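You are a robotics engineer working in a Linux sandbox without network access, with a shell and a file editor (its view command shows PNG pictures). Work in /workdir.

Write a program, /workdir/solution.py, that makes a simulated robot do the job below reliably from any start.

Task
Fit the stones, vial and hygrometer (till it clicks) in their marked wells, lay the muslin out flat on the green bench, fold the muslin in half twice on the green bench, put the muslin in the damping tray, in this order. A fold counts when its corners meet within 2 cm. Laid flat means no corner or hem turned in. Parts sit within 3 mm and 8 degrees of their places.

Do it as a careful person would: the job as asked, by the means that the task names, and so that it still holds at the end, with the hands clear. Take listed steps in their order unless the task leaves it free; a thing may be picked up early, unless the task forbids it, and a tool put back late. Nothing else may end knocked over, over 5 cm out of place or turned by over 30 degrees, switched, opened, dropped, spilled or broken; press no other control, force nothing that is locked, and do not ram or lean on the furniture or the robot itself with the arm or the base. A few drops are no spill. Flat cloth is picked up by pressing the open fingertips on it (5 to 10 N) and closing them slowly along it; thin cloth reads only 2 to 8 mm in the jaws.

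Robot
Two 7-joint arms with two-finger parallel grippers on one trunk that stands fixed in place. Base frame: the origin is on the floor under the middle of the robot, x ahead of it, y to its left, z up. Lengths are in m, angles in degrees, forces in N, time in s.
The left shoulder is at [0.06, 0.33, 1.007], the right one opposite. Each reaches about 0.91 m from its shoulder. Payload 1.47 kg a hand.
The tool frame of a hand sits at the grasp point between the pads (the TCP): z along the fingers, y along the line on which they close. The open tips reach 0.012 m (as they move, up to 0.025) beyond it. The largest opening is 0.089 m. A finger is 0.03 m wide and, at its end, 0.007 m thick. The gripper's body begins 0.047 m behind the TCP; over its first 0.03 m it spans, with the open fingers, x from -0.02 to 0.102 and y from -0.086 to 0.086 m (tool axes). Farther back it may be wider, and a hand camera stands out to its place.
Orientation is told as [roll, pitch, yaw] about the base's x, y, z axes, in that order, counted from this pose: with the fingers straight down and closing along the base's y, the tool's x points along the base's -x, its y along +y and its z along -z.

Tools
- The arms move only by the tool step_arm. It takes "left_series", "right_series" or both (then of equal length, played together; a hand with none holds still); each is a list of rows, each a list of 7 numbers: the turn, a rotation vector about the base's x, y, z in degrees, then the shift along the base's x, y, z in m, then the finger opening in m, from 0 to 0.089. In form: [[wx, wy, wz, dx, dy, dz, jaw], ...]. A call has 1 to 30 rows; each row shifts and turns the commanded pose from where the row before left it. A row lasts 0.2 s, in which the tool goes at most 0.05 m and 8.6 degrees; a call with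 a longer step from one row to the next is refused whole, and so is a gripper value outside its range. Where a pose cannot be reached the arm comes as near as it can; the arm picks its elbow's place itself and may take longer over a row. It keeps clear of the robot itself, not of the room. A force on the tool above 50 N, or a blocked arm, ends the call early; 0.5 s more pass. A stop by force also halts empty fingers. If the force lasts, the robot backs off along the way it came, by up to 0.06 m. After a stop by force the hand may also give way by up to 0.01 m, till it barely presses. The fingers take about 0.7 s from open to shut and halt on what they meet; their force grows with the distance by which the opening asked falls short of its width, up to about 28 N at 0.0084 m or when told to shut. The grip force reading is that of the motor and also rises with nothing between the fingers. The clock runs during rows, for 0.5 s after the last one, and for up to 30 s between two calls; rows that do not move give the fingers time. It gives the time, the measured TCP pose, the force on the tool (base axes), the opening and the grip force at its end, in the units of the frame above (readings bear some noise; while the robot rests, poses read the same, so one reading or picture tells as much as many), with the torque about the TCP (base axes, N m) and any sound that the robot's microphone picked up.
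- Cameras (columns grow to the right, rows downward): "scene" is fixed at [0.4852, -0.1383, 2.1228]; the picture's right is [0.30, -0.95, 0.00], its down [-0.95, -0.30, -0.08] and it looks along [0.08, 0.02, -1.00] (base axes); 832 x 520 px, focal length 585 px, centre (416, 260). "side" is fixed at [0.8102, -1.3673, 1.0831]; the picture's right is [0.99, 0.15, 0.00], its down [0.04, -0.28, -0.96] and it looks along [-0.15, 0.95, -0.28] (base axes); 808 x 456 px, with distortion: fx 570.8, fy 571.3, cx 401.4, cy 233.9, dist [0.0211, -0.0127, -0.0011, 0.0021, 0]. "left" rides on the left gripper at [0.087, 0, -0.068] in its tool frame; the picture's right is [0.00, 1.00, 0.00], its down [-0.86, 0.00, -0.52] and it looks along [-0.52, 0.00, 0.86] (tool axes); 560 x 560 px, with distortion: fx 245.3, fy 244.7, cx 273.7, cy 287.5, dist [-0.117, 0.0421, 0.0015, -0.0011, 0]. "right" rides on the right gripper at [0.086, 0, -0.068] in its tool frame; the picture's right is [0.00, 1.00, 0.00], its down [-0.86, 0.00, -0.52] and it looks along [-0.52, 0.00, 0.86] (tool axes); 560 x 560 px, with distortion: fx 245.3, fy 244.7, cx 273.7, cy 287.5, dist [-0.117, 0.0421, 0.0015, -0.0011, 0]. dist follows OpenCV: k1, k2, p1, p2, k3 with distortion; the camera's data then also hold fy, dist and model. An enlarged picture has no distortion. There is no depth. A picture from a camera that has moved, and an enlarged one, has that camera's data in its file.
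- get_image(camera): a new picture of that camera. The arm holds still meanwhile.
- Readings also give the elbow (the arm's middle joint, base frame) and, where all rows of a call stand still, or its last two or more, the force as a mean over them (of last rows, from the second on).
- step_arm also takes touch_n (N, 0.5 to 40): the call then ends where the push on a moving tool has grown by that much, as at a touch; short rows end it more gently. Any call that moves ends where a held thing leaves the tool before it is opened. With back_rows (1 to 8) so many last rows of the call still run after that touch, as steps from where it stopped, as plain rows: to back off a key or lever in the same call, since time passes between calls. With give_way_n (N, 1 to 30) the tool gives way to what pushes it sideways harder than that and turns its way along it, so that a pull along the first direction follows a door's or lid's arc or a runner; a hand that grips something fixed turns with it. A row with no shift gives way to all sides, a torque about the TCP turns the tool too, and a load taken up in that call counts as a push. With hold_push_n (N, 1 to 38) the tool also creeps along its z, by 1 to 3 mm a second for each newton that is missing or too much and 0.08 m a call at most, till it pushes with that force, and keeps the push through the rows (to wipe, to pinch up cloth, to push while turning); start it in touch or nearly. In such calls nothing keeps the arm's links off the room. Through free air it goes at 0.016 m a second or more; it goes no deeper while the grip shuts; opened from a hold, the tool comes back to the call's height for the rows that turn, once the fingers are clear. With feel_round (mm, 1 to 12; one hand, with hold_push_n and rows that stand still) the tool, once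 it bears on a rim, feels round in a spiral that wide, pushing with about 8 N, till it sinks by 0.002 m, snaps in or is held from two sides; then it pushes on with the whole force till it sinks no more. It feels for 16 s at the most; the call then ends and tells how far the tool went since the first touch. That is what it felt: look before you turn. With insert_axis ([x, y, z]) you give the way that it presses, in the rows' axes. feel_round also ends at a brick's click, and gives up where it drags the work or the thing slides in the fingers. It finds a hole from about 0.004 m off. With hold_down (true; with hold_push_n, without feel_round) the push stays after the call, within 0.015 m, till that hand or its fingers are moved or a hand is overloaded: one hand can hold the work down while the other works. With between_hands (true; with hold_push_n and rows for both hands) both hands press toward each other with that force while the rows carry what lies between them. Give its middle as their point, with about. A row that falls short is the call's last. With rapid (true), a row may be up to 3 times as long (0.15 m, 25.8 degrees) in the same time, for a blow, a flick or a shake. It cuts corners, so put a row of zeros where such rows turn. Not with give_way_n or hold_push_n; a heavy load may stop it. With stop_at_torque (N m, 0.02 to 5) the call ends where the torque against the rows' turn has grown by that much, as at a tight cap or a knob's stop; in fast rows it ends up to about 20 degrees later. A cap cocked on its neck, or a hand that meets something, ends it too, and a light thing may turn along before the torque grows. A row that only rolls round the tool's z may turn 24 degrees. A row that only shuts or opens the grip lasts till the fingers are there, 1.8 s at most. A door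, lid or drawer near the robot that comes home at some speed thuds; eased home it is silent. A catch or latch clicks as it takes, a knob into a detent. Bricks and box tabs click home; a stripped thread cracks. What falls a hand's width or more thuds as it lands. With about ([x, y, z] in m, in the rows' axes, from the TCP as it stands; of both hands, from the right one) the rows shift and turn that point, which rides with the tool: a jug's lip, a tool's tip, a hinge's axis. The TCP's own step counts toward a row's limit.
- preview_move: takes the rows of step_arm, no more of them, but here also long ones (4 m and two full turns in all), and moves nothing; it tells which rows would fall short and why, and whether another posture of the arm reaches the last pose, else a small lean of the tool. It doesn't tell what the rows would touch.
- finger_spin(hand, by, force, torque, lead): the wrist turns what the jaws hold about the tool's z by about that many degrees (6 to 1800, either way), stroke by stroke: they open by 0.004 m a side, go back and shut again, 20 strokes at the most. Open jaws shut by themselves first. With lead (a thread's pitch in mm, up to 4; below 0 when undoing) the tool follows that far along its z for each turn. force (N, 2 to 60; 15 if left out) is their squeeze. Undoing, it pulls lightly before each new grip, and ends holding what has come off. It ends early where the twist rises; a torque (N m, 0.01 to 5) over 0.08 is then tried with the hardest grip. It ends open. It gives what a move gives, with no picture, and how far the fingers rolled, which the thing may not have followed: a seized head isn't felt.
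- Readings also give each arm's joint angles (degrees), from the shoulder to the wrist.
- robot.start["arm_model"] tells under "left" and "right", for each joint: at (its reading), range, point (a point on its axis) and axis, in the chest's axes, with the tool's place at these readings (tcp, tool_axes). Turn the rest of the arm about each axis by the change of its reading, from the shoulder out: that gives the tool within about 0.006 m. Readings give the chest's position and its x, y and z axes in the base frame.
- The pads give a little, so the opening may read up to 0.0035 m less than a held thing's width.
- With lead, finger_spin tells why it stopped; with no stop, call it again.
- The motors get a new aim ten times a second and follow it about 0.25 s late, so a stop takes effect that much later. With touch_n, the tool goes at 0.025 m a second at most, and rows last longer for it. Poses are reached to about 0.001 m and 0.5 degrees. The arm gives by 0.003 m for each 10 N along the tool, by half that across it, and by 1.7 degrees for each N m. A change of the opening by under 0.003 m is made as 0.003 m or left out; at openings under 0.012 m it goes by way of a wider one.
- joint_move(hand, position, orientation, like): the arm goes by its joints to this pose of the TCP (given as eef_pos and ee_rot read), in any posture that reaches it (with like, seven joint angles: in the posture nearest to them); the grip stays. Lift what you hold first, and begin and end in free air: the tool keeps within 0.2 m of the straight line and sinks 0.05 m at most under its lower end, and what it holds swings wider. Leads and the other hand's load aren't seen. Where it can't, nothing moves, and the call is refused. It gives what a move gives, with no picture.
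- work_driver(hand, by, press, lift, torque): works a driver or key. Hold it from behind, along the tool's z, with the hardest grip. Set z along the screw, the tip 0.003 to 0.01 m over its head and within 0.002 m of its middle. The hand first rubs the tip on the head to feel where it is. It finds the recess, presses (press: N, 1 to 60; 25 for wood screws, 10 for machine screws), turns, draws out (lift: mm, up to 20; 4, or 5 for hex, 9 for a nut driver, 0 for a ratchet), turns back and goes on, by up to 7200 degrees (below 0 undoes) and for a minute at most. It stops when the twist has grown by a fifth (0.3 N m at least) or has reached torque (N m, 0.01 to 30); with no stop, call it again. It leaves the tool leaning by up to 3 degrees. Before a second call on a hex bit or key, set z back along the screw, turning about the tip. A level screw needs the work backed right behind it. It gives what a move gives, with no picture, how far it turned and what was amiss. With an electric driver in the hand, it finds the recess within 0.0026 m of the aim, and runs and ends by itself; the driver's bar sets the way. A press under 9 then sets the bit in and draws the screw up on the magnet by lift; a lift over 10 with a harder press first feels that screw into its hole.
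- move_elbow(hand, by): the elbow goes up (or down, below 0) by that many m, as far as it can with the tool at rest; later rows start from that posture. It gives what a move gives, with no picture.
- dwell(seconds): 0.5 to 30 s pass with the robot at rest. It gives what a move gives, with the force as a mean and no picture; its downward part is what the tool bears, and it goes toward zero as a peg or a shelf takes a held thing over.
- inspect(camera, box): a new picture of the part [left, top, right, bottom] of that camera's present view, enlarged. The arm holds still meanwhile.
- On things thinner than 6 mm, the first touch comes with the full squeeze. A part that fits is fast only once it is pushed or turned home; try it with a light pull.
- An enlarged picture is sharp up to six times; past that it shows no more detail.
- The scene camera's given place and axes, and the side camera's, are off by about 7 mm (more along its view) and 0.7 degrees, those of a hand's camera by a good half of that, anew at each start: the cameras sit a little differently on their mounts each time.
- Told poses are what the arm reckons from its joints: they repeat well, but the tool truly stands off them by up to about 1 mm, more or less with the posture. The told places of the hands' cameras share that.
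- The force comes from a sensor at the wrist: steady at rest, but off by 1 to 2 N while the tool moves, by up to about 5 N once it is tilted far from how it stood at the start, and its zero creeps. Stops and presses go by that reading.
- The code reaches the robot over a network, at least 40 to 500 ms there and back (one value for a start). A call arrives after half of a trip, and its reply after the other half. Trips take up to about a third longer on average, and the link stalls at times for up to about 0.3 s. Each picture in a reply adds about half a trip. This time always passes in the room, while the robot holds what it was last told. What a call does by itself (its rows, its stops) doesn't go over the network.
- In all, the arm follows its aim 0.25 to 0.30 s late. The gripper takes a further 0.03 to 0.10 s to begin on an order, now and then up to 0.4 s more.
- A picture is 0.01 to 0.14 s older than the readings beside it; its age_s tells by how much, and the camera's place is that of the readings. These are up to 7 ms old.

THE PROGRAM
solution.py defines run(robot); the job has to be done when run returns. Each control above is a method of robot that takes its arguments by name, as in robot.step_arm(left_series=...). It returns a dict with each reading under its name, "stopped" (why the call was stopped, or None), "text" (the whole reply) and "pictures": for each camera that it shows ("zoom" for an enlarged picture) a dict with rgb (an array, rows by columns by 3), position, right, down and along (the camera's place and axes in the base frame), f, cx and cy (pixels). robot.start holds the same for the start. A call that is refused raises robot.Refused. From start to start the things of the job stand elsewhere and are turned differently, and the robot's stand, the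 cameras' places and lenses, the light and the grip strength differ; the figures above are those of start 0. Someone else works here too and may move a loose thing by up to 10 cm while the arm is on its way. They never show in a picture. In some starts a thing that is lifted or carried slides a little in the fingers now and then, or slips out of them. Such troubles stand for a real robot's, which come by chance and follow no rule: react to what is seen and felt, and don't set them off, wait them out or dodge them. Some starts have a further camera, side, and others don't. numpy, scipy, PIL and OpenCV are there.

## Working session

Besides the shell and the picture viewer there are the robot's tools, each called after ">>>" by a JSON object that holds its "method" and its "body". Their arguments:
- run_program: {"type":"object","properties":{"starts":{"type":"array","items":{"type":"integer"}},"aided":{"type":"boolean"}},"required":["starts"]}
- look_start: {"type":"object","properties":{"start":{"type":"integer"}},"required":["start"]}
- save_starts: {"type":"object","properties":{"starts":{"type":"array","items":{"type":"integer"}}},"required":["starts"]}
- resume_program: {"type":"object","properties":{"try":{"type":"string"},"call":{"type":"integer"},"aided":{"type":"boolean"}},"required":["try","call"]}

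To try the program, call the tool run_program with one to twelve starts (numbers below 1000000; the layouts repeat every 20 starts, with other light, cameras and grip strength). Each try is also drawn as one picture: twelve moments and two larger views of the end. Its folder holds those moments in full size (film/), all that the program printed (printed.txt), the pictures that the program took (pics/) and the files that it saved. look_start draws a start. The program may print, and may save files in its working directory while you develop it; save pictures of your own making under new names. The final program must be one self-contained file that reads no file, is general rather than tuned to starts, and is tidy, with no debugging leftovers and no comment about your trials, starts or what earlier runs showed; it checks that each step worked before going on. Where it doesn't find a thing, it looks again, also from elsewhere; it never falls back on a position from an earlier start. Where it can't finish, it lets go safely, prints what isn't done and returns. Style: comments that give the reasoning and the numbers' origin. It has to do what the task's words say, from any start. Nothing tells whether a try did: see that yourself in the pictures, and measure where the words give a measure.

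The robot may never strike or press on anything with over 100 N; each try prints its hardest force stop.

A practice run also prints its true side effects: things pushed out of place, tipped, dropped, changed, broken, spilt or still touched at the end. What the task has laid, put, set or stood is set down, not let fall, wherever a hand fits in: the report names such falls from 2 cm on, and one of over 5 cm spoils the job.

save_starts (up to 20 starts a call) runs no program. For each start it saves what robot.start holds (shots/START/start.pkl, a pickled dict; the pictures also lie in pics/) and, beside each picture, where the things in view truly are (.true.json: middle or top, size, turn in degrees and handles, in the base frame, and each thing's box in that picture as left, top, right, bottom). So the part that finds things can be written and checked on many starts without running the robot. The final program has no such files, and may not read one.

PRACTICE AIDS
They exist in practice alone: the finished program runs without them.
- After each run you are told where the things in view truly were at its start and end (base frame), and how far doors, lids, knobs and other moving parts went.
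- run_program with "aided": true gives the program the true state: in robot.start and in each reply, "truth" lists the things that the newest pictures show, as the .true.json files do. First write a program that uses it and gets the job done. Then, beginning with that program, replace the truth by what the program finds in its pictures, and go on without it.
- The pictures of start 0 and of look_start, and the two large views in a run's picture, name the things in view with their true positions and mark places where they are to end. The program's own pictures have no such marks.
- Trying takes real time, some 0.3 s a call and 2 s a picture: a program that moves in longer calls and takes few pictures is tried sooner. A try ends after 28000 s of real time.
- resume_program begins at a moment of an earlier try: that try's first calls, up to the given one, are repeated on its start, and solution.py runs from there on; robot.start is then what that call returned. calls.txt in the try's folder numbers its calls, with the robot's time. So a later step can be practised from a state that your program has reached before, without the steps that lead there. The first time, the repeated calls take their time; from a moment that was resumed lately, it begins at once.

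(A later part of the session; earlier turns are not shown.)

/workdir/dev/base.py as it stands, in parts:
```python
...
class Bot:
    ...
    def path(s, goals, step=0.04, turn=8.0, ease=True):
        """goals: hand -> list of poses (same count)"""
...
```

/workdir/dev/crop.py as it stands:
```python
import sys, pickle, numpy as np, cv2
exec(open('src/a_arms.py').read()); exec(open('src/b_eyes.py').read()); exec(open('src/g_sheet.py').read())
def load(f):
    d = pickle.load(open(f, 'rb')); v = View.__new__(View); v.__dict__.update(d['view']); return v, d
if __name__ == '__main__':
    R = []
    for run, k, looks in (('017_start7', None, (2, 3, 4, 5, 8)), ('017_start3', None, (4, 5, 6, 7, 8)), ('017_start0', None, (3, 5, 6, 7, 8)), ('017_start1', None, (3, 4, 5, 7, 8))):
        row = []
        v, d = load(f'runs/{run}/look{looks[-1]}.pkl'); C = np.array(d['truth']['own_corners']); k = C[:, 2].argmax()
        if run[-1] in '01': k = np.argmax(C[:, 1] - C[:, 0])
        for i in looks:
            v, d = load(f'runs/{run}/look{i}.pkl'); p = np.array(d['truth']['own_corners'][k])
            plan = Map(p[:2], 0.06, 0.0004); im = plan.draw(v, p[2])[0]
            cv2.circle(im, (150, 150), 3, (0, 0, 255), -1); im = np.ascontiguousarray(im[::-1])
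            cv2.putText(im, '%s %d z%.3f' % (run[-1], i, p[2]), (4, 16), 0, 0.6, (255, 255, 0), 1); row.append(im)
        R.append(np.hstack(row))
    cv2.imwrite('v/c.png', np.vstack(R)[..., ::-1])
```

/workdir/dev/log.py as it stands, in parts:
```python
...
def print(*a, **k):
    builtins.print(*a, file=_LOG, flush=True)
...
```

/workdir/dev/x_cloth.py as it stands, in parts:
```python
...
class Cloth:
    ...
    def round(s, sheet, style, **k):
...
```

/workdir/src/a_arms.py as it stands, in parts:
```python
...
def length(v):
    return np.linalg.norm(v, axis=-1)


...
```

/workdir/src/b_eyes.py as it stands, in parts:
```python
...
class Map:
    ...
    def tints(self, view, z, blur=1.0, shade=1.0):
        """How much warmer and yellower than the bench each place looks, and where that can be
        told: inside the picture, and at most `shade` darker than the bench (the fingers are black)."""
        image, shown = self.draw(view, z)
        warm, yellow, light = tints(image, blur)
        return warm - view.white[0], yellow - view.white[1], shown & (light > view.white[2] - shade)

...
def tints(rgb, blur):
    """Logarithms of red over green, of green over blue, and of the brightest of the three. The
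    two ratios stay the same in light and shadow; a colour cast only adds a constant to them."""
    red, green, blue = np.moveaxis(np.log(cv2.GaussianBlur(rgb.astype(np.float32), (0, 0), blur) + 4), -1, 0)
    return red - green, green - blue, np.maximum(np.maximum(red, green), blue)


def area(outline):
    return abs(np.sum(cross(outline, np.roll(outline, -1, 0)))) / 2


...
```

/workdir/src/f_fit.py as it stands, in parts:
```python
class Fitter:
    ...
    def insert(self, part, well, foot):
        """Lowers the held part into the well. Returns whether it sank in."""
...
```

>>> {"method": "run_program", "body": {"starts": [202,203,206,216,210,211,212,214,215,217,218,219], "aided": false}}

```text
start 202: the program ran to its end; ended at 220 s after 174 calls; force stops 0; side effects: none; picture: runs/021_start202/film.png
truly, at the start (base frame, m): damping tray middle [0.374, -0.443, 0.745], turned -172.0 degrees; clay stone middle [0.414, -0.327, 0.749], turned 8.0 degrees; clay stone middle [0.423, -0.394, 0.749], turned 8.0 degrees; clay stone middle [0.432, -0.461, 0.749], turned 8.0 degrees; water vial middle [0.319, -0.45, 0.774], turned 8.0 degrees; hygrometer middle [0.306, -0.351, 0.748], turned -172.0 degrees; muslin middle [0.534, 0.27, 0.747], its own corners [[0.589, 0.259, 0.731], [0.632, 0.229, 0.74], [0.479, 0.326, 0.746], [0.42, 0.321, 0.731]], 23% lying open; green bench top [0.58, -0.18, 0.73], turned -90.0 degrees; damper top [0.368, -0.4, 0.737], turned -172.0 degrees; filter flannel middle [0.675, -0.653, 0.75], its own corners [[0.663, -0.658, 0.731], [0.598, -0.74, 0.74], [0.628, -0.741, 0.771], [0.797, -0.591, 0.731]], 26% lying open
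truly, at the end (base frame, m): damping tray middle [0.374, -0.443, 0.745], turned -172.0 degrees; clay stone middle [0.399, -0.572, 0.749], turned 8.0 degrees; clay stone middle [0.443, -0.566, 0.749], turned 8.0 degrees; clay stone middle [0.487, -0.56, 0.749], turned 8.0 degrees; water vial middle [0.357, -0.578, 0.774], turned 15.0 degrees; hygrometer middle [0.304, -0.584, 0.748], turned -172.0 degrees; muslin middle [0.534, 0.27, 0.747], its own corners [[0.589, 0.259, 0.731], [0.632, 0.229, 0.74], [0.479, 0.326, 0.746], [0.42, 0.321, 0.731]], 23% lying open; green bench top [0.58, -0.18, 0.73], turned -90.0 degrees; damper top [0.368, -0.4, 0.737], turned -172.0 degrees; filter flannel middle [0.675, -0.653, 0.75], its own corners [[0.663, -0.658, 0.731], [0.598, -0.74, 0.74], [0.628, -0.741, 0.771], [0.797, -0.591, 0.731]], 26% lying open

start 203: the program ran to its end; ended at 324 s after 249 calls; force stops 0; side effects: none; picture: runs/021_start203/film.png
truly, at the start (base frame, m): damping tray middle [0.384, -0.423, 0.745], turned -22.0 degrees; clay stone middle [0.292, -0.505, 0.749], turned 158.0 degrees; clay stone middle [0.317, -0.442, 0.749], turned 158.0 degrees; clay stone middle [0.342, -0.379, 0.749], turned 158.0 degrees; water vial middle [0.435, -0.443, 0.774], turned 158.0 degrees; hygrometer middle [0.398, -0.536, 0.748], turned -22.0 degrees; muslin middle [0.52, 0.327, 0.753], its own corners [[0.535, 0.359, 0.737], [0.61, 0.338, 0.753], [0.448, 0.284, 0.757], [0.379, 0.327, 0.733]], 15% lying open; green bench top [0.58, -0.18, 0.73], turned -90.0 degrees; damper top [0.368, -0.463, 0.737], turned -22.0 degrees; filter flannel middle [0.675, -0.653, 0.75], its own corners [[0.663, -0.658, 0.731], [0.598, -0.74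, 0.74], [0.628, -0.741, 0.771], [0.798, -0.591, 0.731]], 26% lying open
truly, at the end (base frame, m): damping tray middle [0.384, -0.423, 0.745], turned -22.0 degrees; clay stone middle [0.424, -0.298, 0.749], turned 158.0 degrees; clay stone middle [0.383, -0.282, 0.749], turned 158.0 degrees; clay stone middle [0.343, -0.266, 0.749], turned 158.0 degrees; water vial middle [0.465, -0.314, 0.774], turned 158.0 degrees; hygrometer middle [0.514, -0.334, 0.748], turned -21.0 degrees; muslin middle [0.52, 0.327, 0.753], its own corners [[0.535, 0.359, 0.737], [0.61, 0.338, 0.753], [0.448, 0.284, 0.757], [0.379, 0.327, 0.733]], 15% lying open; green bench top [0.58, -0.18, 0.73], turned -90.0 degrees; damper top [0.368, -0.463, 0.737], turned -22.0 degrees

start 206: the program ran to its end; ended at 224 s after 166 calls; force stops 0; side effects: none; picture: runs/021_start206/film.png
truly, at the start (base frame, m): damping tray middle [0.469, -0.233, 0.745], turned -89.0 degrees; clay stone middle [0.358, -0.18, 0.749], turned 91.0 degrees; clay stone middle [0.426, -0.178, 0.749], turned 91.0 degrees; clay stone middle [0.493, -0.177, 0.749], turned 91.0 degrees; water vial middle [0.47, -0.288, 0.774], turned 91.0 degrees; hygrometer middle [0.37, -0.29, 0.748], turned -89.0 degrees; muslin middle [0.619, 0.326, 0.752], its own corners [[0.662, 0.345, 0.731], [0.721, 0.341, 0.749], [0.565, 0.32, 0.745], [0.517, 0.315, 0.731]], 18% lying open; green bench top [0.68, -0.08, 0.73], turned -90.0 degrees; damper top [0.426, -0.233, 0.737], turned -89.0 degrees
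truly, at the end (base frame, m): damping tray middle [0.469, -0.233, 0.745], turned -89.0 degrees; clay stone middle [0.6, -0.222, 0.749], turned 91.0 degrees; clay stone middle [0.599, -0.178, 0.749], turned 91.0 degrees; clay stone middle [0.598, -0.134, 0.749], turned 91.0 degrees; water vial middle [0.601, -0.265, 0.774], turned 91.0 degrees; hygrometer middle [0.601, -0.318, 0.748], turned -89.0 degrees; muslin middle [0.619, 0.326, 0.752], its own corners [[0.662, 0.345, 0.731], [0.721, 0.341, 0.749], [0.565, 0.32, 0.745], [0.517, 0.315, 0.731]], 18% lying open; green bench top [0.68, -0.08, 0.73], turned -90.0 degrees; damper top [0.426, -0.233, 0.737], turned -89.0 degrees

start 216: the program ran to its end; ended at 210 s after 173 calls; force stops 0; side effects: none; picture: runs/021_start216/film.png
truly, at the start (base frame, m): damping tray middle [0.413, -0.336, 0.745], turned 161.0 degrees; clay stone middle [0.501, -0.25, 0.749], turned -19.0 degrees; clay stone middle [0.479, -0.315, 0.749], turned -19.0 degrees; clay stone middle [0.456, -0.379, 0.749], turned -19.0 degrees; water vial middle [0.361, -0.318, 0.774], turned -19.0 degrees; hygrometer middle [0.394, -0.224, 0.748], turned 161.0 degrees; muslin middle [0.638, 0.257, 0.752], its own corners [[0.615, 0.309, 0.733], [0.7, 0.322, 0.753], [0.578, 0.211, 0.758], [0.513, 0.207, 0.731]], 18% lying open; green bench top [0.58, -0.18, 0.73], turned -90.0 degrees; damper top [0.427, -0.295, 0.737], turned 161.0 degrees
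truly, at the end (base frame, m): damping tray middle [0.413, -0.336, 0.745], turned 161.0 degrees; clay stone middle [0.377, -0.463, 0.749], turned -19.0 degrees; clay stone middle [0.419, -0.477, 0.749], turned -19.0 degrees; clay stone middle [0.46, -0.492, 0.749], turned -19.0 degrees; water vial middle [0.336, -0.448, 0.774], turned -19.0 degrees; hygrometer middle [0.287, -0.431, 0.748], turned 161.0 degrees; muslin middle [0.638, 0.257, 0.752], its own corners [[0.615, 0.309, 0.733], [0.7, 0.322, 0.753], [0.578, 0.211, 0.758], [0.513, 0.207, 0.731]], 18% lying open; green bench top [0.58, -0.18, 0.73], turned -90.0 degrees; damper top [0.427, -0.295, 0.737], turned 161.0 degrees

start 210: the program ran to its end; ended at 234 s after 158 calls; force stops 0; side effects: none; picture: runs/021_start210/film.png
truly, at the start (base frame, m): damping tray middle [0.421, -0.522, 0.745], turned 7.0 degrees; clay stone middle [0.379, -0.637, 0.749], turned -173.0 degrees; clay stone middle [0.371, -0.57, 0.749], turned -173.0 degrees; clay stone middle [0.363, -0.502, 0.749], turned -173.0 degrees; water vial middle [0.476, -0.515, 0.774], turned -173.0 degrees; hygrometer middle [0.487, -0.615, 0.748], turned 7.0 degrees; muslin middle [0.532, 0.191, 0.753], its own corners [[0.534, 0.229, 0.732], [0.619, 0.226, 0.74], [0.502, 0.145, 0.765], [0.386, 0.171, 0.733]], 17% lying open; green bench top [0.58, -0.23, 0.73], turned -90.0 degrees; damper top [0.426, -0.564, 0.737], turned 7.0 degrees
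truly, at the end (base frame, m): damping tray middle [0.421, -0.522, 0.745], turned 7.0 degrees; clay stone middle [0.398, -0.393, 0.749], turned -173.0 degrees; clay stone middle [0.354, -0.397, 0.749], turned -173.0 degrees; clay stone middle [0.31, -0.403, 0.749], turned -173.0 degrees; water vial middle [0.44, -0.387, 0.774], turned -173.0 degrees; hygrometer middle [0.493, -0.381, 0.748], turned 7.0 degrees; muslin middle [0.532, 0.191, 0.753], its own corners [[0.534, 0.229, 0.732], [0.619, 0.226, 0.74], [0.502, 0.145, 0.765], [0.386, 0.171, 0.733]], 17% lying open; green bench top [0.58, -0.23, 0.73], turned -90.0 degrees; damper top [0.426, -0.564, 0.737], turned 7.0 degrees

start 211: the program ran to its end; ended at 265 s after 203 calls; force stops 0; side effects: none; picture: runs/021_start211/film.png
truly, at the start (base frame, m): damping tray middle [0.342, -0.477, 0.745], turned -172.0 degrees; clay stone middle [0.382, -0.361, 0.749], turned 8.0 degrees; clay stone middle [0.391, -0.428, 0.749], turned 8.0 degrees; clay stone middle [0.4, -0.495, 0.749], turned 8.0 degrees; water vial middle [0.287, -0.484, 0.774], turned 8.0 degrees; hygrometer middle [0.274, -0.385, 0.748], turned -172.0 degrees; muslin middle [0.562, 0.202, 0.75], its own corners [[0.598, 0.223, 0.731], [0.677, 0.186, 0.739], [0.484, 0.232, 0.757], [0.437, 0.257, 0.731]], 22% lying open; green bench top [0.58, -0.23, 0.73], turned -90.0 degrees; damper top [0.336, -0.434, 0.737], turned -172.0 degrees
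truly, at the end (base frame, m): damping tray middle [0.342, -0.477, 0.745], turned -172.0 degrees; clay stone middle [0.368, -0.606, 0.749], turned 8.0 degrees; clay stone middle [0.411, -0.6, 0.749], turned 8.0 degrees; clay stone middle [0.454, -0.595, 0.749], turned 8.0 degrees; water vial middle [0.324, -0.611, 0.774], turned 8.0 degrees; hygrometer middle [0.272, -0.619, 0.748], turned -172.0 degrees; muslin middle [0.562, 0.202, 0.75], its own corners [[0.598, 0.223, 0.731], [0.677, 0.186, 0.739], [0.484, 0.232, 0.757], [0.437, 0.257, 0.731]], 22% lying open; green bench top [0.58, -0.23, 0.73], turned -90.0 degrees; damper top [0.336, -0.434, 0.737], turned -172.0 degrees

start 212: the program ran to its end; ended at 237 s after 181 calls; force stops 0; side effects: none; picture: runs/021_start212/film.png
truly, at the start (base frame, m): damping tray middle [0.431, -0.475, 0.745], turned -1.0 degrees; clay stone middle [0.374, -0.583, 0.749], turned 179.0 degrees; clay stone middle [0.375, -0.515, 0.749], turned 179.0 degrees; clay stone middle [0.377, -0.447, 0.749], turned 179.0 degrees; water vial middle [0.486, -0.476, 0.774], turned 179.0 degrees; hygrometer middle [0.484, -0.576, 0.748], turned -1.0 degrees; muslin middle [0.507, 0.242, 0.751], its own corners [[0.534, 0.263, 0.731], [0.602, 0.261, 0.751], [0.459, 0.203, 0.755], [0.366, 0.22, 0.732]], 18% lying open; green bench top [0.58, -0.18, 0.73], turned -90.0 degrees; damper top [0.43, -0.518, 0.737], turned -1.0 degrees
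truly, at the end (base frame, m): damping tray middle [0.431, -0.475, 0.745], turned -1.0 degrees; clay stone middle [0.427, -0.344, 0.749], turned 179.0 degrees; clay stone middle [0.383, -0.342, 0.749], turned 179.0 degrees; clay stone middle [0.339, -0.342, 0.749], turned 179.0 degrees; water vial middle [0.47, -0.344, 0.774], turned 179.0 degrees; hygrometer middle [0.523, -0.346, 0.748], turned -1.0 degrees; muslin middle [0.507, 0.242, 0.751], its own corners [[0.534, 0.263, 0.731], [0.602, 0.261, 0.751], [0.459, 0.203, 0.755], [0.366, 0.22, 0.732]], 18% lying open; green bench top [0.58, -0.18, 0.73], turned -90.0 degrees; damper top [0.43, -0.518, 0.737], turned -1.0 degrees

start 214: the program ran to its end; ended at 271 s after 171 calls; force stops 0; side effects: none; picture: runs/021_start214/film.png
truly, at the start (base frame, m): damping tray middle [0.369, -0.479, 0.745], turned -168.0 degrees; clay stone middle [0.399, -0.36, 0.749], turned 12.0 degrees; clay stone middle [0.414, -0.426, 0.749], turned 12.0 degrees; clay stone middle [0.428, -0.493, 0.749], turned 12.0 degrees; water vial middle [0.315, -0.491, 0.774], turned 12.0 degrees; hygrometer middle [0.294, -0.393, 0.748], turned -168.0 degrees; muslin middle [0.623, 0.28, 0.749], its own corners [[0.653, 0.292, 0.731], [0.725, 0.307, 0.743], [0.57, 0.294, 0.754], [0.515, 0.328, 0.731]], 20% lying open; green bench top [0.58, -0.23, 0.73], turned -90.0 degrees; damper top [0.36, -0.437, 0.737], turned -168.0 degrees
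truly, at the end (base frame, m): damping tray middle [0.369, -0.479, 0.745], turned -168.0 degrees; clay stone middle [0.406, -0.605, 0.749], turned 12.0 degrees; clay stone middle [0.448, -0.596, 0.749], turned 12.0 degrees; clay stone middle [0.491, -0.586, 0.749], turned 5.0 degrees; water vial middle [0.363, -0.614, 0.774], turned 5.0 degrees; hygrometer middle [0.311, -0.626, 0.748], turned -168.0 degrees; muslin middle [0.623, 0.28, 0.749], its own corners [[0.653, 0.292, 0.731], [0.725, 0.307, 0.743], [0.57, 0.294, 0.754], [0.515, 0.328, 0.731]], 20% lying open; green bench top [0.58, -0.23, 0.73], turned -90.0 degrees; damper top [0.36, -0.437, 0.737], turned -168.0 degrees; filter flannel middle [0.675, -0.703, 0.75], its own corners [[0.663, -0.708, 0.731], [0.598, -0.79, 0.74], [0.628, -0.791, 0.771], [0.797, -0.641, 0.731]], 26% lying open

start 215: the program ran to its end; ended at 320 s after 223 calls; force stops 0; side effects: none; picture: runs/021_start215/film.png
truly, at the start (base frame, m): damping tray middle [0.499, -0.283, 0.745], turned 99.0 degrees; clay stone middle [0.616, -0.32, 0.749], turned -81.0 degrees; clay stone middle [0.549, -0.331, 0.749], turned -81.0 degrees; clay stone middle [0.482, -0.342, 0.749], turned -81.0 degrees; water vial middle [0.49, -0.229, 0.774], turned -81.0 degrees; hygrometer middle [0.589, -0.213, 0.748], turned 99.0 degrees; muslin middle [0.613, 0.293, 0.752], its own corners [[0.632, 0.317, 0.731], [0.703, 0.342, 0.756], [0.551, 0.276, 0.775], [0.476, 0.233, 0.731]], 18% lying open; green bench top [0.63, -0.13, 0.73], turned -90.0 degrees; damper top [0.541, -0.276, 0.737], turned 99.0 degrees
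truly, at the end (base frame, m): damping tray middle [0.499, -0.283, 0.745], turned 99.0 degrees; clay stone middle [0.372, -0.312, 0.749], turned -81.0 degrees; clay stone middle [0.378, -0.355, 0.749], turned -81.0 degrees; clay stone middle [0.386, -0.399, 0.749], turned -81.0 degrees; water vial middle [0.364, -0.269, 0.774], turned -81.0 degrees; hygrometer middle [0.356, -0.217, 0.748], turned 104.0 degrees; muslin middle [0.613, 0.293, 0.752], its own corners [[0.632, 0.317, 0.731], [0.703, 0.342, 0.756], [0.551, 0.276, 0.775], [0.476, 0.233, 0.731]], 18% lying open; green bench top [0.63, -0.13, 0.73], turned -90.0 degrees; damper top [0.541, -0.276, 0.737], turned 99.0 degrees

start 217: the program ran to its end; ended at 189 s after 158 calls; force stops 0; side effects: none; picture: runs/021_start217/film.png
truly, at the start (base frame, m): damping tray middle [0.5, -0.389, 0.745], turned -82.0 degrees; clay stone middle [0.383, -0.349, 0.749], turned 98.0 degrees; clay stone middle [0.451, -0.34, 0.749], turned 98.0 degrees; clay stone middle [0.518, -0.331, 0.749], turned 98.0 degrees; water vial middle [0.507, -0.443, 0.774], turned 98.0 degrees; hygrometer middle [0.408, -0.457, 0.748], turned -82.0 degrees; muslin middle [0.63, 0.257, 0.749], its own corners [[0.654, 0.265, 0.731], [0.725, 0.252, 0.753], [0.591, 0.29, 0.742], [0.504, 0.283, 0.731]], 20% lying open; green bench top [0.68, -0.23, 0.73], turned -90.0 degrees; damper top [0.457, -0.395, 0.737], turned -82.0 degrees
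truly, at the end (base frame, m): damping tray middle [0.5, -0.389, 0.745], turned -82.0 degrees; clay stone middle [0.628, -0.363, 0.749], turned 98.0 degrees; clay stone middle [0.623, -0.319, 0.749], turned 98.0 degrees; clay stone middle [0.617, -0.277, 0.749], turned 98.0 degrees; water vial middle [0.634, -0.406, 0.774], turned 98.0 degrees; hygrometer middle [0.642, -0.458, 0.748], turned -90.0 degrees; muslin middle [0.63, 0.257, 0.749], its own corners [[0.654, 0.265, 0.731], [0.725, 0.252, 0.753], [0.591, 0.29, 0.742], [0.504, 0.283, 0.731]], 20% lying open; green bench top [0.68, -0.23, 0.73], turned -90.0 degrees; damper top [0.457, -0.395, 0.737], turned -82.0 degrees

start 218: the program ran to its end; ended at 238 s after 160 calls; force stops 0; side effects: none; picture: runs/021_start218/film.png
truly, at the start (base frame, m): damping tray middle [0.449, -0.397, 0.745], turned 159.0 degrees; clay stone middle [0.54, -0.314, 0.749], turned -21.0 degrees; clay stone middle [0.515, -0.378, 0.749], turned -21.0 degrees; clay stone middle [0.491, -0.441, 0.749], turned -21.0 degrees; water vial middle [0.398, -0.378, 0.774], turned -21.0 degrees; hygrometer middle [0.433, -0.284, 0.748], turned 159.0 degrees; muslin middle [0.539, 0.19, 0.753], its own corners [[0.557, 0.221, 0.733], [0.634, 0.226, 0.763], [0.509, 0.154, 0.758], [0.401, 0.141, 0.731]], 17% lying open; green bench top [0.58, -0.23, 0.73], turned -90.0 degrees; damper top [0.464, -0.357, 0.737], turned 159.0 degrees
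truly, at the end (base frame, m): damping tray middle [0.449, -0.397, 0.745], turned 159.0 degrees; clay stone middle [0.409, -0.523, 0.749], turned -21.0 degrees; clay stone middle [0.451, -0.538, 0.749], turned -21.0 degrees; clay stone middle [0.491, -0.555, 0.749], turned -21.0 degrees; water vial middle [0.369, -0.507, 0.774], turned -21.0 degrees; hygrometer middle [0.32, -0.488, 0.748], turned 163.0 degrees; muslin middle [0.539, 0.19, 0.753], its own corners [[0.557, 0.221, 0.733], [0.634, 0.226, 0.763], [0.509, 0.154, 0.758], [0.401, 0.141, 0.731]], 17% lying open; green bench top [0.58, -0.23, 0.73], turned -90.0 degrees; damper top [0.464, -0.357, 0.737], turned 159.0 degrees

start 219: the program ran to its end; ended at 370 s after 329 calls; force stops 0; side effects: none; picture: runs/021_start219/film.png
truly, at the start (base frame, m): damping tray middle [0.474, -0.303, 0.745], turned -84.0 degrees; clay stone middle [0.359, -0.26, 0.749], turned 96.0 degrees; clay stone middle [0.426, -0.253, 0.749], turned 96.0 degrees; clay stone middle [0.494, -0.246, 0.749], turned 96.0 degrees; water vial middle [0.48, -0.358, 0.774], turned 96.0 degrees; hygrometer middle [0.38, -0.369, 0.748], turned -84.0 degrees; muslin middle [0.538, 0.326, 0.75], its own corners [[0.548, 0.359, 0.734], [0.629, 0.355, 0.752], [0.511, 0.272, 0.741], [0.413, 0.349, 0.731]], 16% lying open; green bench top [0.63, -0.13, 0.73], turned -90.0 degrees; damper top [0.431, -0.308, 0.737], turned -84.0 degrees
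truly, at the end (base frame, m): damping tray middle [0.474, -0.303, 0.745], turned -84.0 degrees; clay stone middle [0.604, -0.281, 0.749], turned 96.0 degrees; clay stone middle [0.599, -0.238, 0.749], turned 96.0 degrees; clay stone middle [0.594, -0.194, 0.749], turned 96.0 degrees; water vial middle [0.608, -0.324, 0.774], turned 89.0 degrees; hygrometer middle [0.613, -0.377, 0.748], turned -91.0 degrees; muslin middle [0.538, 0.326, 0.75], its own corners [[0.548, 0.359, 0.734], [0.629, 0.355, 0.752], [0.511, 0.272, 0.741], [0.413, 0.349, 0.731]], 16% lying open; green bench top [0.63, -0.13, 0.73], turned -90.0 degrees; damper top [0.431, -0.308, 0.737], turned -84.0 degrees
```

```bash
cd /workdir; cat > dev/parts.py <<'E'
import sys,re,glob
for f in sorted(glob.glob(sys.argv[1]+'/log.txt')):
    out=[]
    for l in open(f):
        m=re.match(r'(\w)\w+ touch ([\d.]+) \[(.*?)\]',l)
        if m: out.append('%s%.1f(%s)'%(m.group(1),(float(m.group(2))-0.737)*1e3,','.join(m.group(3).split())))
        m=re.match(r'   lever \[(.*?)\] \[(.*?)\]',l)
        if m and len(sys.argv)>2 and float(out[-1][1:].split('(')[0])>6: out[-1]+='<%s|%s>'%(','.join('%d'%(float(v)*1e3) for v in m.group(1).split()),m.group(2).split()[2])
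        m=re.match(r'(\w)\w+ top (-?[\d.]+)',l)
        if m: out.append('T%.1f'%(float(m.group(2))*1e3))
        if l.startswith('push'): out.append('P'+l.split()[1]+l.split()[2][0])
        if l.startswith('RETRY'): out.append('RETRY')
        if l.startswith('LOST'): out.append('LOST')
        if 'Error' in l or 'Failed' in l: out.append(l.strip())
        if l.startswith('   STOP'): out.append(l.strip()[:90])
    print(f.split('start')[1][:3],' '.join(out)[:1500])
E
python dev/parts.py 'runs/021_start*' x; grep -h TEXT runs/021*/log.txt | sort | uniq -c | sort -rn | head
```

```text
202 s0.1(-1.,-0.3) T0.3 s0.0(-0.1,0.7) T0.2 s0.1(-0.1,0.2) T-0.1 v8.7(-0.1,0.2)<20,-3|0.2> v-0.4(-0.,0.1) T0.0 h9.8(-0.6,-0.2)<-30,4|0.4> h8.7(0.3,0.7)<21,7|0.3> h1.4(0.8,-0.2) T1.4 P18T
203 s9.4(-0.1,-0.5)<-56,-22|0.4> s10.2(-0.1,0.7)<2,22|0.1> s8.8(0.1,-0.4)<13,-6|0.2> s10.0(0.4,-0.1)<-41,-6|0.6> s10.0(-1.6,-0.)<-5,41|0.6> s9.6(1.5,0.)<-17,15|0.3> s9.9(-0.9,-0.1)<82,11|0.7> s9.4(0.8,-0.3)<-9,-58|0.7> s10.1(0.4,0.9)<7,35|0.5> s10.0(-0.8,0.6)<11,-28|1.2> s10.1(-1.4,-1.8)<-13,6|0.4> s8.9(0.2,-1.9)<13,-6|0.> s10.0(-0.3,1.)<-35,7|0.5> s9.3(1.1,-1.9)<-19,-7|0.2> s9.4(-0.4,-0.8)<22,-2|1.3> s10.1(0.9,1.3)<11,-28|0.6> s0.3(0.4,-1.) T-0.2 s0.1(0.3,-0.8) T-0.2 s0.0(-0.1,-0.2) T0.3 v9.3(-0.7,-0.5)<-63,51|0.6> v0.2(-0.8,-0.) T-0.1 h9.2(-0.,-0.2)<41,5|0.6> h9.1(0.3,0.3)<-20,24|0.6> h9.6(-0.5,0.2)<-8,-35|0.2> h1.4(0.5,-0.8) T1.2 P18T
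206 s0.0(-0.3,0.4) T-0.3 s9.8(0.3,-0.5)<-31,-40|0.6> s-0.2(-0.,0.3) T-0.1 s9.3(-0.1,-0.2)<119,-43|0.5> s-0.1(0.3,0.8) T-0.1 v0.0(-0.8,-0.4) T0.2 h1.3(-0.,-0.3) T1.3 P18T
210 s0.1(0.3,-0.2) T-0.2 s-0.1(-0.4,-0.3) T-0.1 s0.2(-0.6,0.1) T-0.1 v-0.2(-0.7,-0.3) T0.0 h1.2(-0.,-0.3) T1.2 P18T
211 s-0.1(-0.5,-0.) T-0.3 s0.2(-0.1,-0.1) T-0.2 s0.1(-0.,0.4) T-0.1 v8.3(-0.4,0.3)<-26,34|0.4> v9.8(0.8,0.6)<-11,-9|0.6> v0.0(-0.3,-0.9) T-0.3 h9.5(-0.4,0.6)<-3,-20|0.4> h9.3(0.3,-0.1)<4,30|0.> h9.6(-0.8,-0.9)<-24,-27|0.5> h9.0(0.9,0.5)<18,-13|0.2> h9.4(0.1,-0.1)<-14,-28|0.3> h9.1(0.3,-1.1)<-34,-26|0.6> h9.6(-1.1,0.4)<14,28|0.1> h8.8(0.1,0.4)<31,6|0.7> h1.2(0.9,-0.6) T1.1 P18T
212 s-0.3(-0.5,0.3) T-0.2 s-0.1(-0.1,-0.4) T-0.3 s0.0(-0.8,-0.3) T-0.1 v0.3(-0.6,-0.1) T-0.3 h8.5(0.1,-0.5)<-80,9|0.> h8.2(0.1,0.)<-48,-101|0.2> h9.8(-0.8,1.3)<60,11|0.3> h8.7(-1.5,0.)<19,50|0.5> h9.0(-0.1,0.3)<-51,69|0.7> h1.3(0.2,-0.1) T1.1 P18F P25T
214 s-0.4(-0.7,-0.5) T0.9 s0.3(0.3,0.2) T0.6 s0.1(-0.9,0.4) T0.5 v-0.1(0.7,-0.3) T0.4 h9.9(0.3,-0.2)<-29,7|0.5> h9.8(-1.2,0.6)<-29,7|0.6> h9.8(-0.4,0.1)<7,29|-0.1> h1.4(1.1,0.3) T1.8 P18T
215 s0.3(0.,0.3) T0.1 s9.9(0.1,-0.5)<11,8|-0.1> s9.4(0.3,0.4)<-18,13|0.5> s10.1(-0.5,0.5)<44,23|0.1> s10.0(-1.4,-0.5)<-8,11|0.8> s10.1(1.4,-0.8)<-13,-18|0.3> s8.5(0.9,0.1)<4,-41|-0.2> s10.0(-0.8,-1.9)<-38,16|0.2> s9.1(0.2,1.1)<-64,-81|0.5> s9.5(-0.,-0.4)<-72,-9|0.6> s10.0(-2.2,-0.2)<-28,-46|0.7> s9.8(-1.7,0.9)<38,-16|0.3> s10.0(0.2,-1.8)<-55,39|0.3> s0.1(1.5,0.6) T0.0 s0.1(-0.1,0.) T0.1 v8.9(-0.1,-0.1)<29,56|-0.5> v9.7(1.3,0.4)<-25,34|0.6> v-0.1(-0.1,0.8) T0.0 h1.9(0.8,-0.2) T1.4 P18T
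216 s0.1(-0.1,0.8) T0.4 s0.1(0.2,0.1) T0.0 s-0.3(0.,0.6) T0.1 v0.1(-0.3,-0.1) T0.1 h9.1(-0.4,0.4)<7,-19|0.1> h8.7(-0.,-0.)<-12,-25|0.> h8.8(0.3,-0.7)<-10,28|0.3> h1.0(0.7,0.5) T1.3 P18T
217 s0.1(-0.4,-0.6) T-0.3 s0.2(1.,-0.2) T0.4 s0.1(0.2,-0.3) T0.3 v0.3(-0.4,-0.1) T0.2 h3.4(-0.1,-0.3) T1.8 P18T
218 s-0.3(0.1,0.2) T0.0 s0.0(-0.8,-0.7) T-0.1 s0.1(0.5,-0.4) T0.1 v10.1(0.8,0.4)<0,0|0.3> v0.1(-0.,-0.) T0.4 h4.1(0.5,0.4) T1.5 P18T
219 s-0.1(0.4,-0.2) T-0.1 s8.9(-0.2,0.3)<-12,-19|0.1> s8.6(0.2,0.1)<-37,34|0.1> s9.9(0.8,-0.8)<22,18|0.1> s9.9(-0.9,-0.6)<-38,24|0.3> s0.1(0.9,0.5) T-0.1 s0.1(0.6,-0.1) T0.1 v-0.1(-0.1,-0.6) T0.1 STOP 176.0 stopped in row 1 (right hand): the held thing left the tool; the commanded pose LOST RETRY h9.9(0.3,0.2)<-14,-39|0.3> h9.8(-0.6,-0.4)<28,-23|0.3> h9.9(0.1,0.5)<0,0|0.5> h9.6(-0.3,-0.5)<-34,54|0.2> h7.8(1.6,-0.5)<1,10|0.> h9.5(-0.4,0.7)<-39,14|0.6> h9.2(0.7,-1.2)<-32,-17|0.4> h9.1(0.9,0.5)<-34,-36|0.8> h9.2(-0.9,-0.1)<21,8|0.5> h9.0(0.2,0.4)<-13,-29|0.1> h8.9(-0.8,-0.9)<-45,45|-0.1> h9.0(-1.6,0.4)<-41,-6|0.6> h10.1(0.1,1.9)<-1,-10|0.7> h10.3(-0.8,-2.5)<33,-64|0.4> h8.8(-0.6,0.5)<-14,-39|0.2> h9.7(0.2,-1.4)<12,19|0.3> h10.3(0.8,2.3)<1,10|0.6> h8.7(2.3,0.6)<0,0|-0.5> h10.0(-0.2,1.4)<21,8|0.7> h8.6(0.9,-0.8)<1,10|0.5> RETRY STOP 319.1 stopped in row 1 (right hand): the held thing left the tool; the commanded pose LOST RETRY STOP 333.2 stopped in row 1 (right hand): the held thing left the tool; the commanded pose LOST RETRY h1.7(-0.2,-0.5) T1.4 P18T
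     12    TEXT ['heard: snap']
      1    TEXT ['right hand out of reach, approached as far as the arm can: row 15 (row 15: joint 2, 4 at its end (1 is at the shoulder); short by 0.007 m and 3.0 degrees)']
```

```bash
cd /workdir && grep -vE "^   (spot|fit|lever)|touch" runs/021_start219/log.txt | tail -42 | cut -c1-150; grep -n "" runs/021_start219/calls.txt | sed -n '128,142p' | cut -c1-220; for s in 214 215 217 218; do grep -E "gripped|over" runs/021_start$s/log.txt | awk '{printf "%s%s:%s ", substr($1,1,1), substr($2,1,1), $6} END {print ""}'; done
```

```text
vial gripped t 142.7 w 0.026
   near [([-0.9, -0.5], 0.2, 0.1)]
vial over t 145.5 w 0.026
   well moved [0.2 0.3]
vial top 0.0001 t 162.6 w 0.0
   seen hygrometer [ 0.0552 -0.101 ] 0.5 0.1
   near [([0.9, -1.0], 0.3, 1.0)]
hygrometer gripped t 174.3 w 0.0448
   near [([1.3, -0.6], 1.7, 1.9)]
   STOP 176.0 stopped in row 1 (right hand): the held thing left the tool; the commanded pose is now the measured one
LOST hygrometer
RETRY hygrometer
   seen hygrometer [ 0.0559 -0.1052] 0.4 0.0
   near [([0.9, -0.5], 0.3, 0.9)]
hygrometer gripped t 189.6 w 0.0448
   near [([1.9, -0.3], 1.8, 2.0)]
hygrometer over t 193.2 w 0.0448
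   well moved [-0.2  0.1]
RETRY hygrometer
   seen hygrometer [0.0006 0.0276] 0.8 1.4
   near [([0.8, -2.2], 0.3, 1.0)]
hygrometer gripped t 317.5 w 0.0444
   near [([1.2, -0.6], 1.5, 1.8)]
   STOP 319.1 stopped in row 1 (right hand): the held thing left the tool; the commanded pose is now the measured one
LOST hygrometer
RETRY hygrometer
   seen hygrometer [0.0002 0.0298] 0.7 1.3
   near [([0.9, -2.2], 0.3, 0.9)]
hygrometer gripped t 331.6 w 0.0448
   near [([1.8, -0.3], 1.7, 2.0)]
   STOP 333.2 stopped in row 1 (right hand): the held thing left the tool; the commanded pose is now the measured one
LOST hygrometer
RETRY hygrometer
   seen hygrometer [0.0003 0.0326] 0.6 1.3
   near [([0.1, -1.9], 0.3, 1.0)]
hygrometer gripped t 346.7 w 0.044
   near [([0.8, -1.0], 0.9, 1.2)]
hygrometer over t 349.5 w 0.044
   well moved [-0.3  0.8]
hygrometer top 0.0014 t 365.3 w 0.0
   TEXT ['heard: snap']
push 18 True
128:128 147.9 s step_arm
129:129 148.7 s step_arm
130:130 149.5 s step_arm
131:131 150.3 s step_arm
132:132 153.0 s step_arm
133:133 154.8 s step_arm
134:134 156.3 s step_arm
135:135 157.7 s step_arm
136:136 159.5 s step_arm
137:137 162.6 s step_arm
138:138 163.4 s step_arm
139:139 165.1 s step_arm
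140:140 165.2 s get_image
141:141 165.3 s inspect
142:142 167.6 s step_arm
sg:0.032 so:0.0316 sg:0.032 so:0.032 sg:0.032 so:0.032 vg:0.026 vo:0.0256 hg:0.0448 ho:0.0448 
sg:0.0319 so:0.0319 sg:0.0319 so:0.0319 sg:0.0319 so:0.0319 vg:0.0259 vo:0.0259 hg:0.0449 ho:0.0444 
sg:0.0321 so:0.0321 sg:0.0321 so:0.0321 sg:0.0321 so:0.0321 vg:0.026 vo:0.026 hg:0.0448 ho:0.0444 
sg:0.0319 so:0.0319 sg:0.0319 so:0.0319 sg:0.0319 so:0.0319 vg:0.026 vo:0.026 hg:0.0449 ho:0.0444 
```

```bash
cd /workdir && grep -h -A1 "hygrometer gripped" runs/020_start*/log.txt runs/021_start*/log.txt | grep -v "^--" | paste - - | awk '{$1="";$2="";$3="";print}' | cut -c1-80 | head -40; ls runs/021_start219/pics | grep png | tail -32 | tr '\n' ' '; sed -n '143,160p' runs/021_start219/calls.txt; grep -E "^(17[2-9]|18[0-2])\." runs/021_start219/joints.txt | cut -d'|' -f2; grep -E "^(17[2-9]|18[0-2])\." runs/021_start219/joints.txt | cut -c1-6
```

```text
   196.2 w 0.0444 near [([-0.1, 0.1], 0.5, 0.9)]
   172.7 w 0.0446 near [([0.1, -0.4], 0.4, 1.0)]
   194.9 w 0.0445 near [([1.0, 0.1], 1.1, 1.5)]
   203.7 w 0.0445 near [([0.5, 0.4], 0.7, 1.1)]
   262.3 w 0.0339 RETRY hygrometer
   273.6 w 0.0336 RETRY hygrometer
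   286.6 w 0.0339 RETRY hygrometer
   298.1 w 0.0344 RETRY hygrometer
   311.0 w 0.0344 RETRY hygrometer
   164.7 w 0.0445 near [([-1.3, -0.5], 0.4, 0.7)]
   178.7 w 0.0444 near [([-0.3, -1.7], 0.4, 0.9)]
   164.1 w 0.0444 near [([0.7, 0.0], 0.3, 0.9)]
   215.6 w 0.0439 near [([-2.3, 0.1], 0.7, -0.9)]
   292.3 w 0.0444 near [([-0.3, -0.2], 0.3, 0.7)]
   181.0 w 0.0445 near [([-0.3, -0.4], 0.3, 0.9)]
   162.9 w 0.0446 near [([-0.2, -0.1], 0.6, 1.1)]
   186.5 w 0.0444 near [([-0.7, -0.9], 0.4, 1.0)]
   152.9 w 0.0445 near [([0.2, -0.7], 0.6, 1.1)]
   146.0 w 0.0443 near [([1.1, -0.8], 1.2, 1.5)]
   182.1 w 0.0448 near [([0.8, -0.7], 0.9, 1.3)]
   279.0 w 0.0448 near [([-0.3, 0.7], 0.8, 1.3)]
   195.4 w 0.0448 near [([-0.5, 0.1], 0.7, 1.2)]
   202.9 w 0.0449 near [([0.1, 0.4], 0.9, 1.2)]
   193.4 w 0.0449 near [([1.1, -0.5], 1.1, 1.5)]
   179.8 w 0.0449 near [([0.2, -0.2], 0.9, 1.4)]
   221.9 w 0.0448 near [([1.2, 0.1], 1.5, 1.9)]
   290.4 w 0.0449 near [([1.3, 0.5], 1.2, 1.5)]
   169.5 w 0.0449 near [([1.2, -0.7], 1.1, 1.4)]
   164.3 w 0.0448 near [([1.3, -1.4], 1.5, 1.8)]
   208.5 w 0.0449 near [([0.3, -0.3], 0.8, 1.2)]
   174.3 w 0.0448 near [([1.3, -0.6], 1.7, 1.9)]
   189.6 w 0.0448 near [([1.9, -0.3], 1.8, 2.0)]
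   317.5 w 0.0444 near [([1.2, -0.6], 1.5, 1.8)]
   331.6 w 0.0448 near [([1.8, -0.3], 1.7, 2.0)]
   346.7 w 0.044 near [([0.8, -1.0], 0.9, 1.2)]
120_right.png 133_right.png 134_zoom.png 136_zoom.png 144_zoom.png 148_right.png 150_right.png 165_right.png 166_zoom.png 168_zoom.png 176_zoom.png 182_right.png 183_zoom.png 186_zoom.png 193_zoom.png 197_right.png 199_right.png 305_right.png 306_zoom.png 308_zoom.png 316_zoom.png 322_right.png 323_zoom.png 325_zoom.png 332_zoom.png 339_right.png 340_zoom.png 342_zoom.png 348_zoom.png 351_right.png 354_right.png 369_right.png 143 167.6 s inspect
144 168.5 s step_arm
145 169.3 s step_arm
146 170.1 s step_arm
147 171.9 s step_arm
148 172.9 s step_arm
149 174.3 s step_arm
150 174.3 s inspect
151 175.4 s step_arm
152 176.0 s step_arm
153 177.6 s step_arm
154 178.4 s step_arm
155 180.5 s step_arm
156 180.6 s get_image
157 180.7 s inspect
158 183.0 s step_arm
159 183.1 s inspect
160 183.9 s step_arm
  [ 0.38 -0.37  0.77] y96 l[0. 0.] [123, 4, -128, 159, 7, 23, 72]
  [ 0.38 -0.37  0.77] y96 l[0. 0.] [123, 4, -128, 159, 7, 24, 72]
  [ 0.38 -0.37  0.8 ] y96 l[0. 0.] [127, 13, -131, 158, 19, 32, 63]
  [ 0.61 -0.38  0.8 ] y96 l[0. 0.] [123, 10, -128, 155, 14, 32, 66]
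  [ 0.4  -0.37  0.8 ] y96 l[0. 0.] [123, 10, -128, 155, 15, 32, 66]
  [ 0.4  -0.37  0.8 ] y96 l[0. 0.] [123, 10, -128, 155, 15, 32, 66]
  [ 0.55 -0.23  0.96] y96 l[  1. -12.] [134, -18, -109, 108, -30, 72, 119]
172.9 
174.3 
175.4 
176.0 
177.6 
178.4 
180.5 
```

```bash
cd /workdir && python - <<'E'
import cv2,numpy as np
F=['168','176','183','193','316','348']
I=[cv2.resize(cv2.imread(f'runs/021_start219/pics/{f}_zoom.png'),(330,330),interpolation=cv2.INTER_AREA) for f in F]
cv2.imwrite('v/c.png',np.hstack(I))
E
cat runs/021_start219/printed.txt | head; ls runs/021_start219 runs/021_start219/film; grep -E "^(31[6-9]|32[0-1]|33[1-5]|34[6-9])\." runs/021_start219/joints.txt | sed -e 's/\[.*|//'
```

```text
runs/021_start219:
bench.png
calls.txt
film
film.png
joints.txt
log.txt
pics
printed.txt
solution.py

runs/021_start219/film:
00_0s.png
01_27s.png
02_44s.png
03_67s.png
04_91s.png
05_115s.png
06_136s.png
07_172s.png
08_215s.png
09_267s.png
10_315s.png
11_370s.png
316.3   [ 0.5  -0.3   0.77] y96 l[0. 0.] [131, -26, -128, 132, -35, 36, 113]
317.5   [ 0.5  -0.3   0.77] y96 l[0. 0.] [131, -26, -128, 132, -35, 36, 113]
318.6   [ 0.5 -0.3  0.8] y96 l[0. 0.] [125, -21, -122, 132, -29, 40, 109]
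319.1   [ 0.61 -0.38  0.8 ] y96 l[0. 0.] [125, -22, -122, 132, -29, 40, 108]
320.6   [ 0.51 -0.3   0.8 ] y96 l[0. 0.] [125, -22, -122, 132, -29, 40, 108]
321.4   [ 0.51 -0.3   0.8 ] y96 l[0. 0.] [125, -22, -122, 132, -29, 40, 108]
331.6   [ 0.51 -0.3   0.77] y96 l[0. 0.] [130, -27, -128, 132, -36, 37, 113]
332.7   [ 0.51 -0.3   0.8 ] y96 l[0. 0.] [125, -22, -121, 132, -30, 40, 109]
333.2   [ 0.61 -0.38  0.8 ] y96 l[0. 0.] [125, -23, -122, 131, -31, 41, 109]
334.9   [ 0.51 -0.31  0.8 ] y96 l[-0.  0.] [125, -23, -122, 131, -31, 41, 109]
335.7   [ 0.51 -0.31  0.8 ] y96 l[-0.  0.] [125, -23, -122, 131, -30, 41, 109]
346.7   [ 0.51 -0.3   0.77] y96 l[0. 0.] [130, -27, -127, 131, -37, 37, 114]
347.9   [ 0.51 -0.3   0.81] y96 l[0. 0.] [124, -22, -120, 131, -31, 41, 110]
349.5   [ 0.61 -0.38  0.81] y96 l[0. 0.] [133, -39, -132, 105, -36, 53, 102]
```

View /workdir/v/c.png

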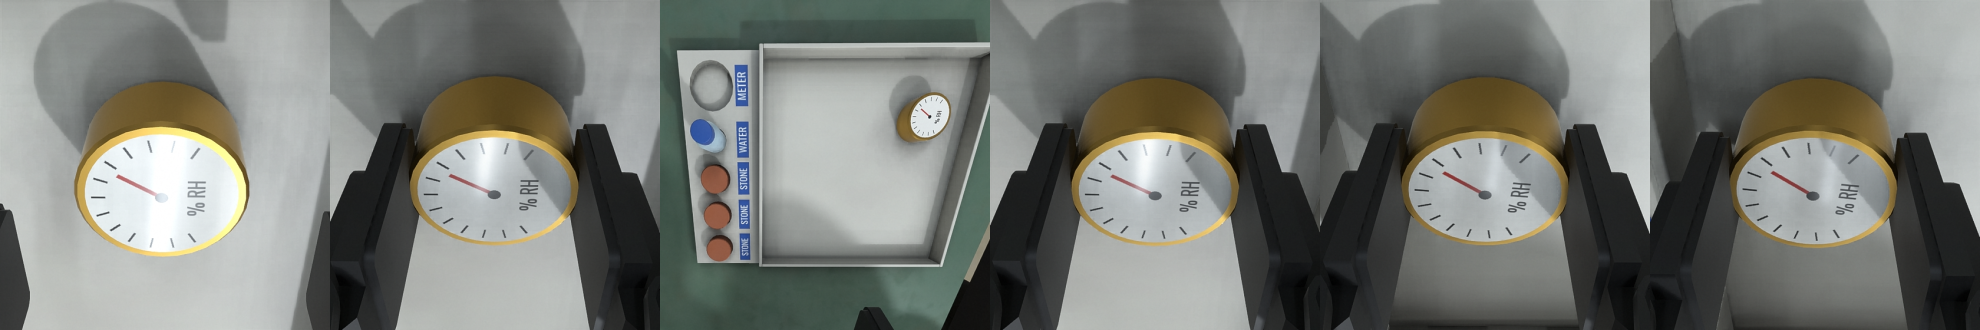

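```bash
cd /workdir && grep -h -B1 "hygrometer gripped" runs/020_start*/log.txt runs/021_start*/log.txt | grep near | sed -e 's/.*\], //' | tr -d ')]' | tr '\n' ';'; python - <<'E'
import cv2,numpy as np,sys
sys.path.insert(0,'dev')
from crop import *
im=cv2.imread('runs/021_start219/pics/193_zoom.png')[...,::-1]
w,y,l=tints(np.ascontiguousarray(im),1.0)
m=((y>0.25)&(w>0.1))
out=np.hstack([im,(m[...,None]*im)]).astype(np.uint8)
cv2.imwrite('v/c.png',cv2.resize(out,None,fx=0.7,fy=0.7)[...,::-1]); print(im.shape)
E
```

```text
0.4, 0.8;0.3, 1.0;0.4, 1.0;0.4, 1.0;0.3, -0.2;0.3, -0.1;0.3, -0.0;0.3, -0.1;0.3, -0.3;0.3, 0.8;0.3, 0.8;0.4, 0.9;1.1, 0.1;0.4, 1.1;0.3, 1.0;0.3, 0.9;0.4, 1.0;0.4, 1.0;0.3, 0.9;0.3, 0.9;0.4, 1.0;0.3, 1.0;0.3, 0.9;0.3, 1.0;0.4, 0.9;0.3, 1.0;0.3, 0.9;0.3, 0.9;0.3, 1.0;0.3, 0.9;0.3, 1.0;0.3, 0.9;0.3, 1.0;0.3, 0.9;0.3, 1.0;(560, 560, 3)
```

View /workdir/v/c.png

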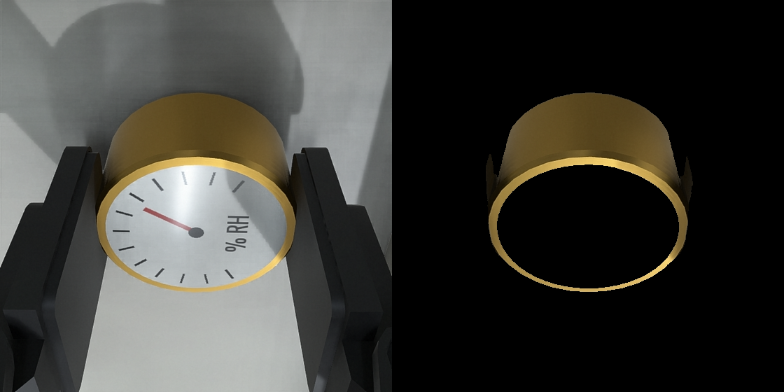

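```bash
cd /workdir && python - <<'E'
import sys; sys.path.insert(0,'dev')
from crop import *
import glob
for run in sorted(glob.glob('runs/020_start*')):
    S=[];O=[]
    for f in glob.glob(run+'/look*.pkl'):
        d=pickle.load(open(f,'rb'))
        if 'own_corners' not in d['truth']: continue
        C=np.array(d['truth']['own_corners']); S.append(length(C-np.roll(C,-1,0))); O.append((d['truth']['lies_open'],area(d['outline'])))
    if S and max(O)[0]>0.9:
        S=np.array(S); O=np.array(O); k=O[:,0]>0.9
        print(run[-3:],(S.max(0)*1e3).round(), (np.median(O[k,1]/O[k,0])*1e6).round())
E
grep -h span runs/020*/log.txt | awk '$2>0.2{printf "%s ",$2}' | cut -c1-600
```

```text
100 [337. 354. 318. 330.] 120085.0
101 [314. 329. 334. 354.] 119406.0
105 [331. 356. 334. 353.] 120962.0
106 [336. 359. 332. 354.] 119613.0
107 [332. 349. 335. 355.] 119477.0
108 [333. 352. 330. 346.] 120247.0
109 [332. 357. 333. 351.] 119347.0
113 [337. 350. 332. 341.] 120570.0
0.346 0.221 0.252 0.252 0.252 0.252 0.251 0.252 0.252 0.252 0.251 0.253 0.252 0.347 0.224 0.244 0.302 0.287 0.276 0.232 0.268 0.252 0.237 0.252 0.252 0.252 0.252 0.252 0.252 0.255 0.236 0.223 0.266 0.283 0.25 0.273 0.236 0.24 0.239 0.239 0.224 0.266 0.266 0.251 0.25 0.251 0.25 0.366 0.267 0.321 0.291 0.267 0.267 0.252 0.251 0.252 0.267 0.266 0.283 0.267 0.316 0.247 0.252 0.298 0.263 0.298 0.265 0.25 0.302 0.234 0.257 0.29 0.232 0.237 0.206 0.234 0.295 0.296 0.236 0.219 0.28 0.267 0.267 0.249 0.281 0.266 0.251 0.301 0.26 0.296 0.312 0.252 0.223 0.233 0.25 0.233 0.269 0.249 0.251 0.237 0.237 0.2
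```

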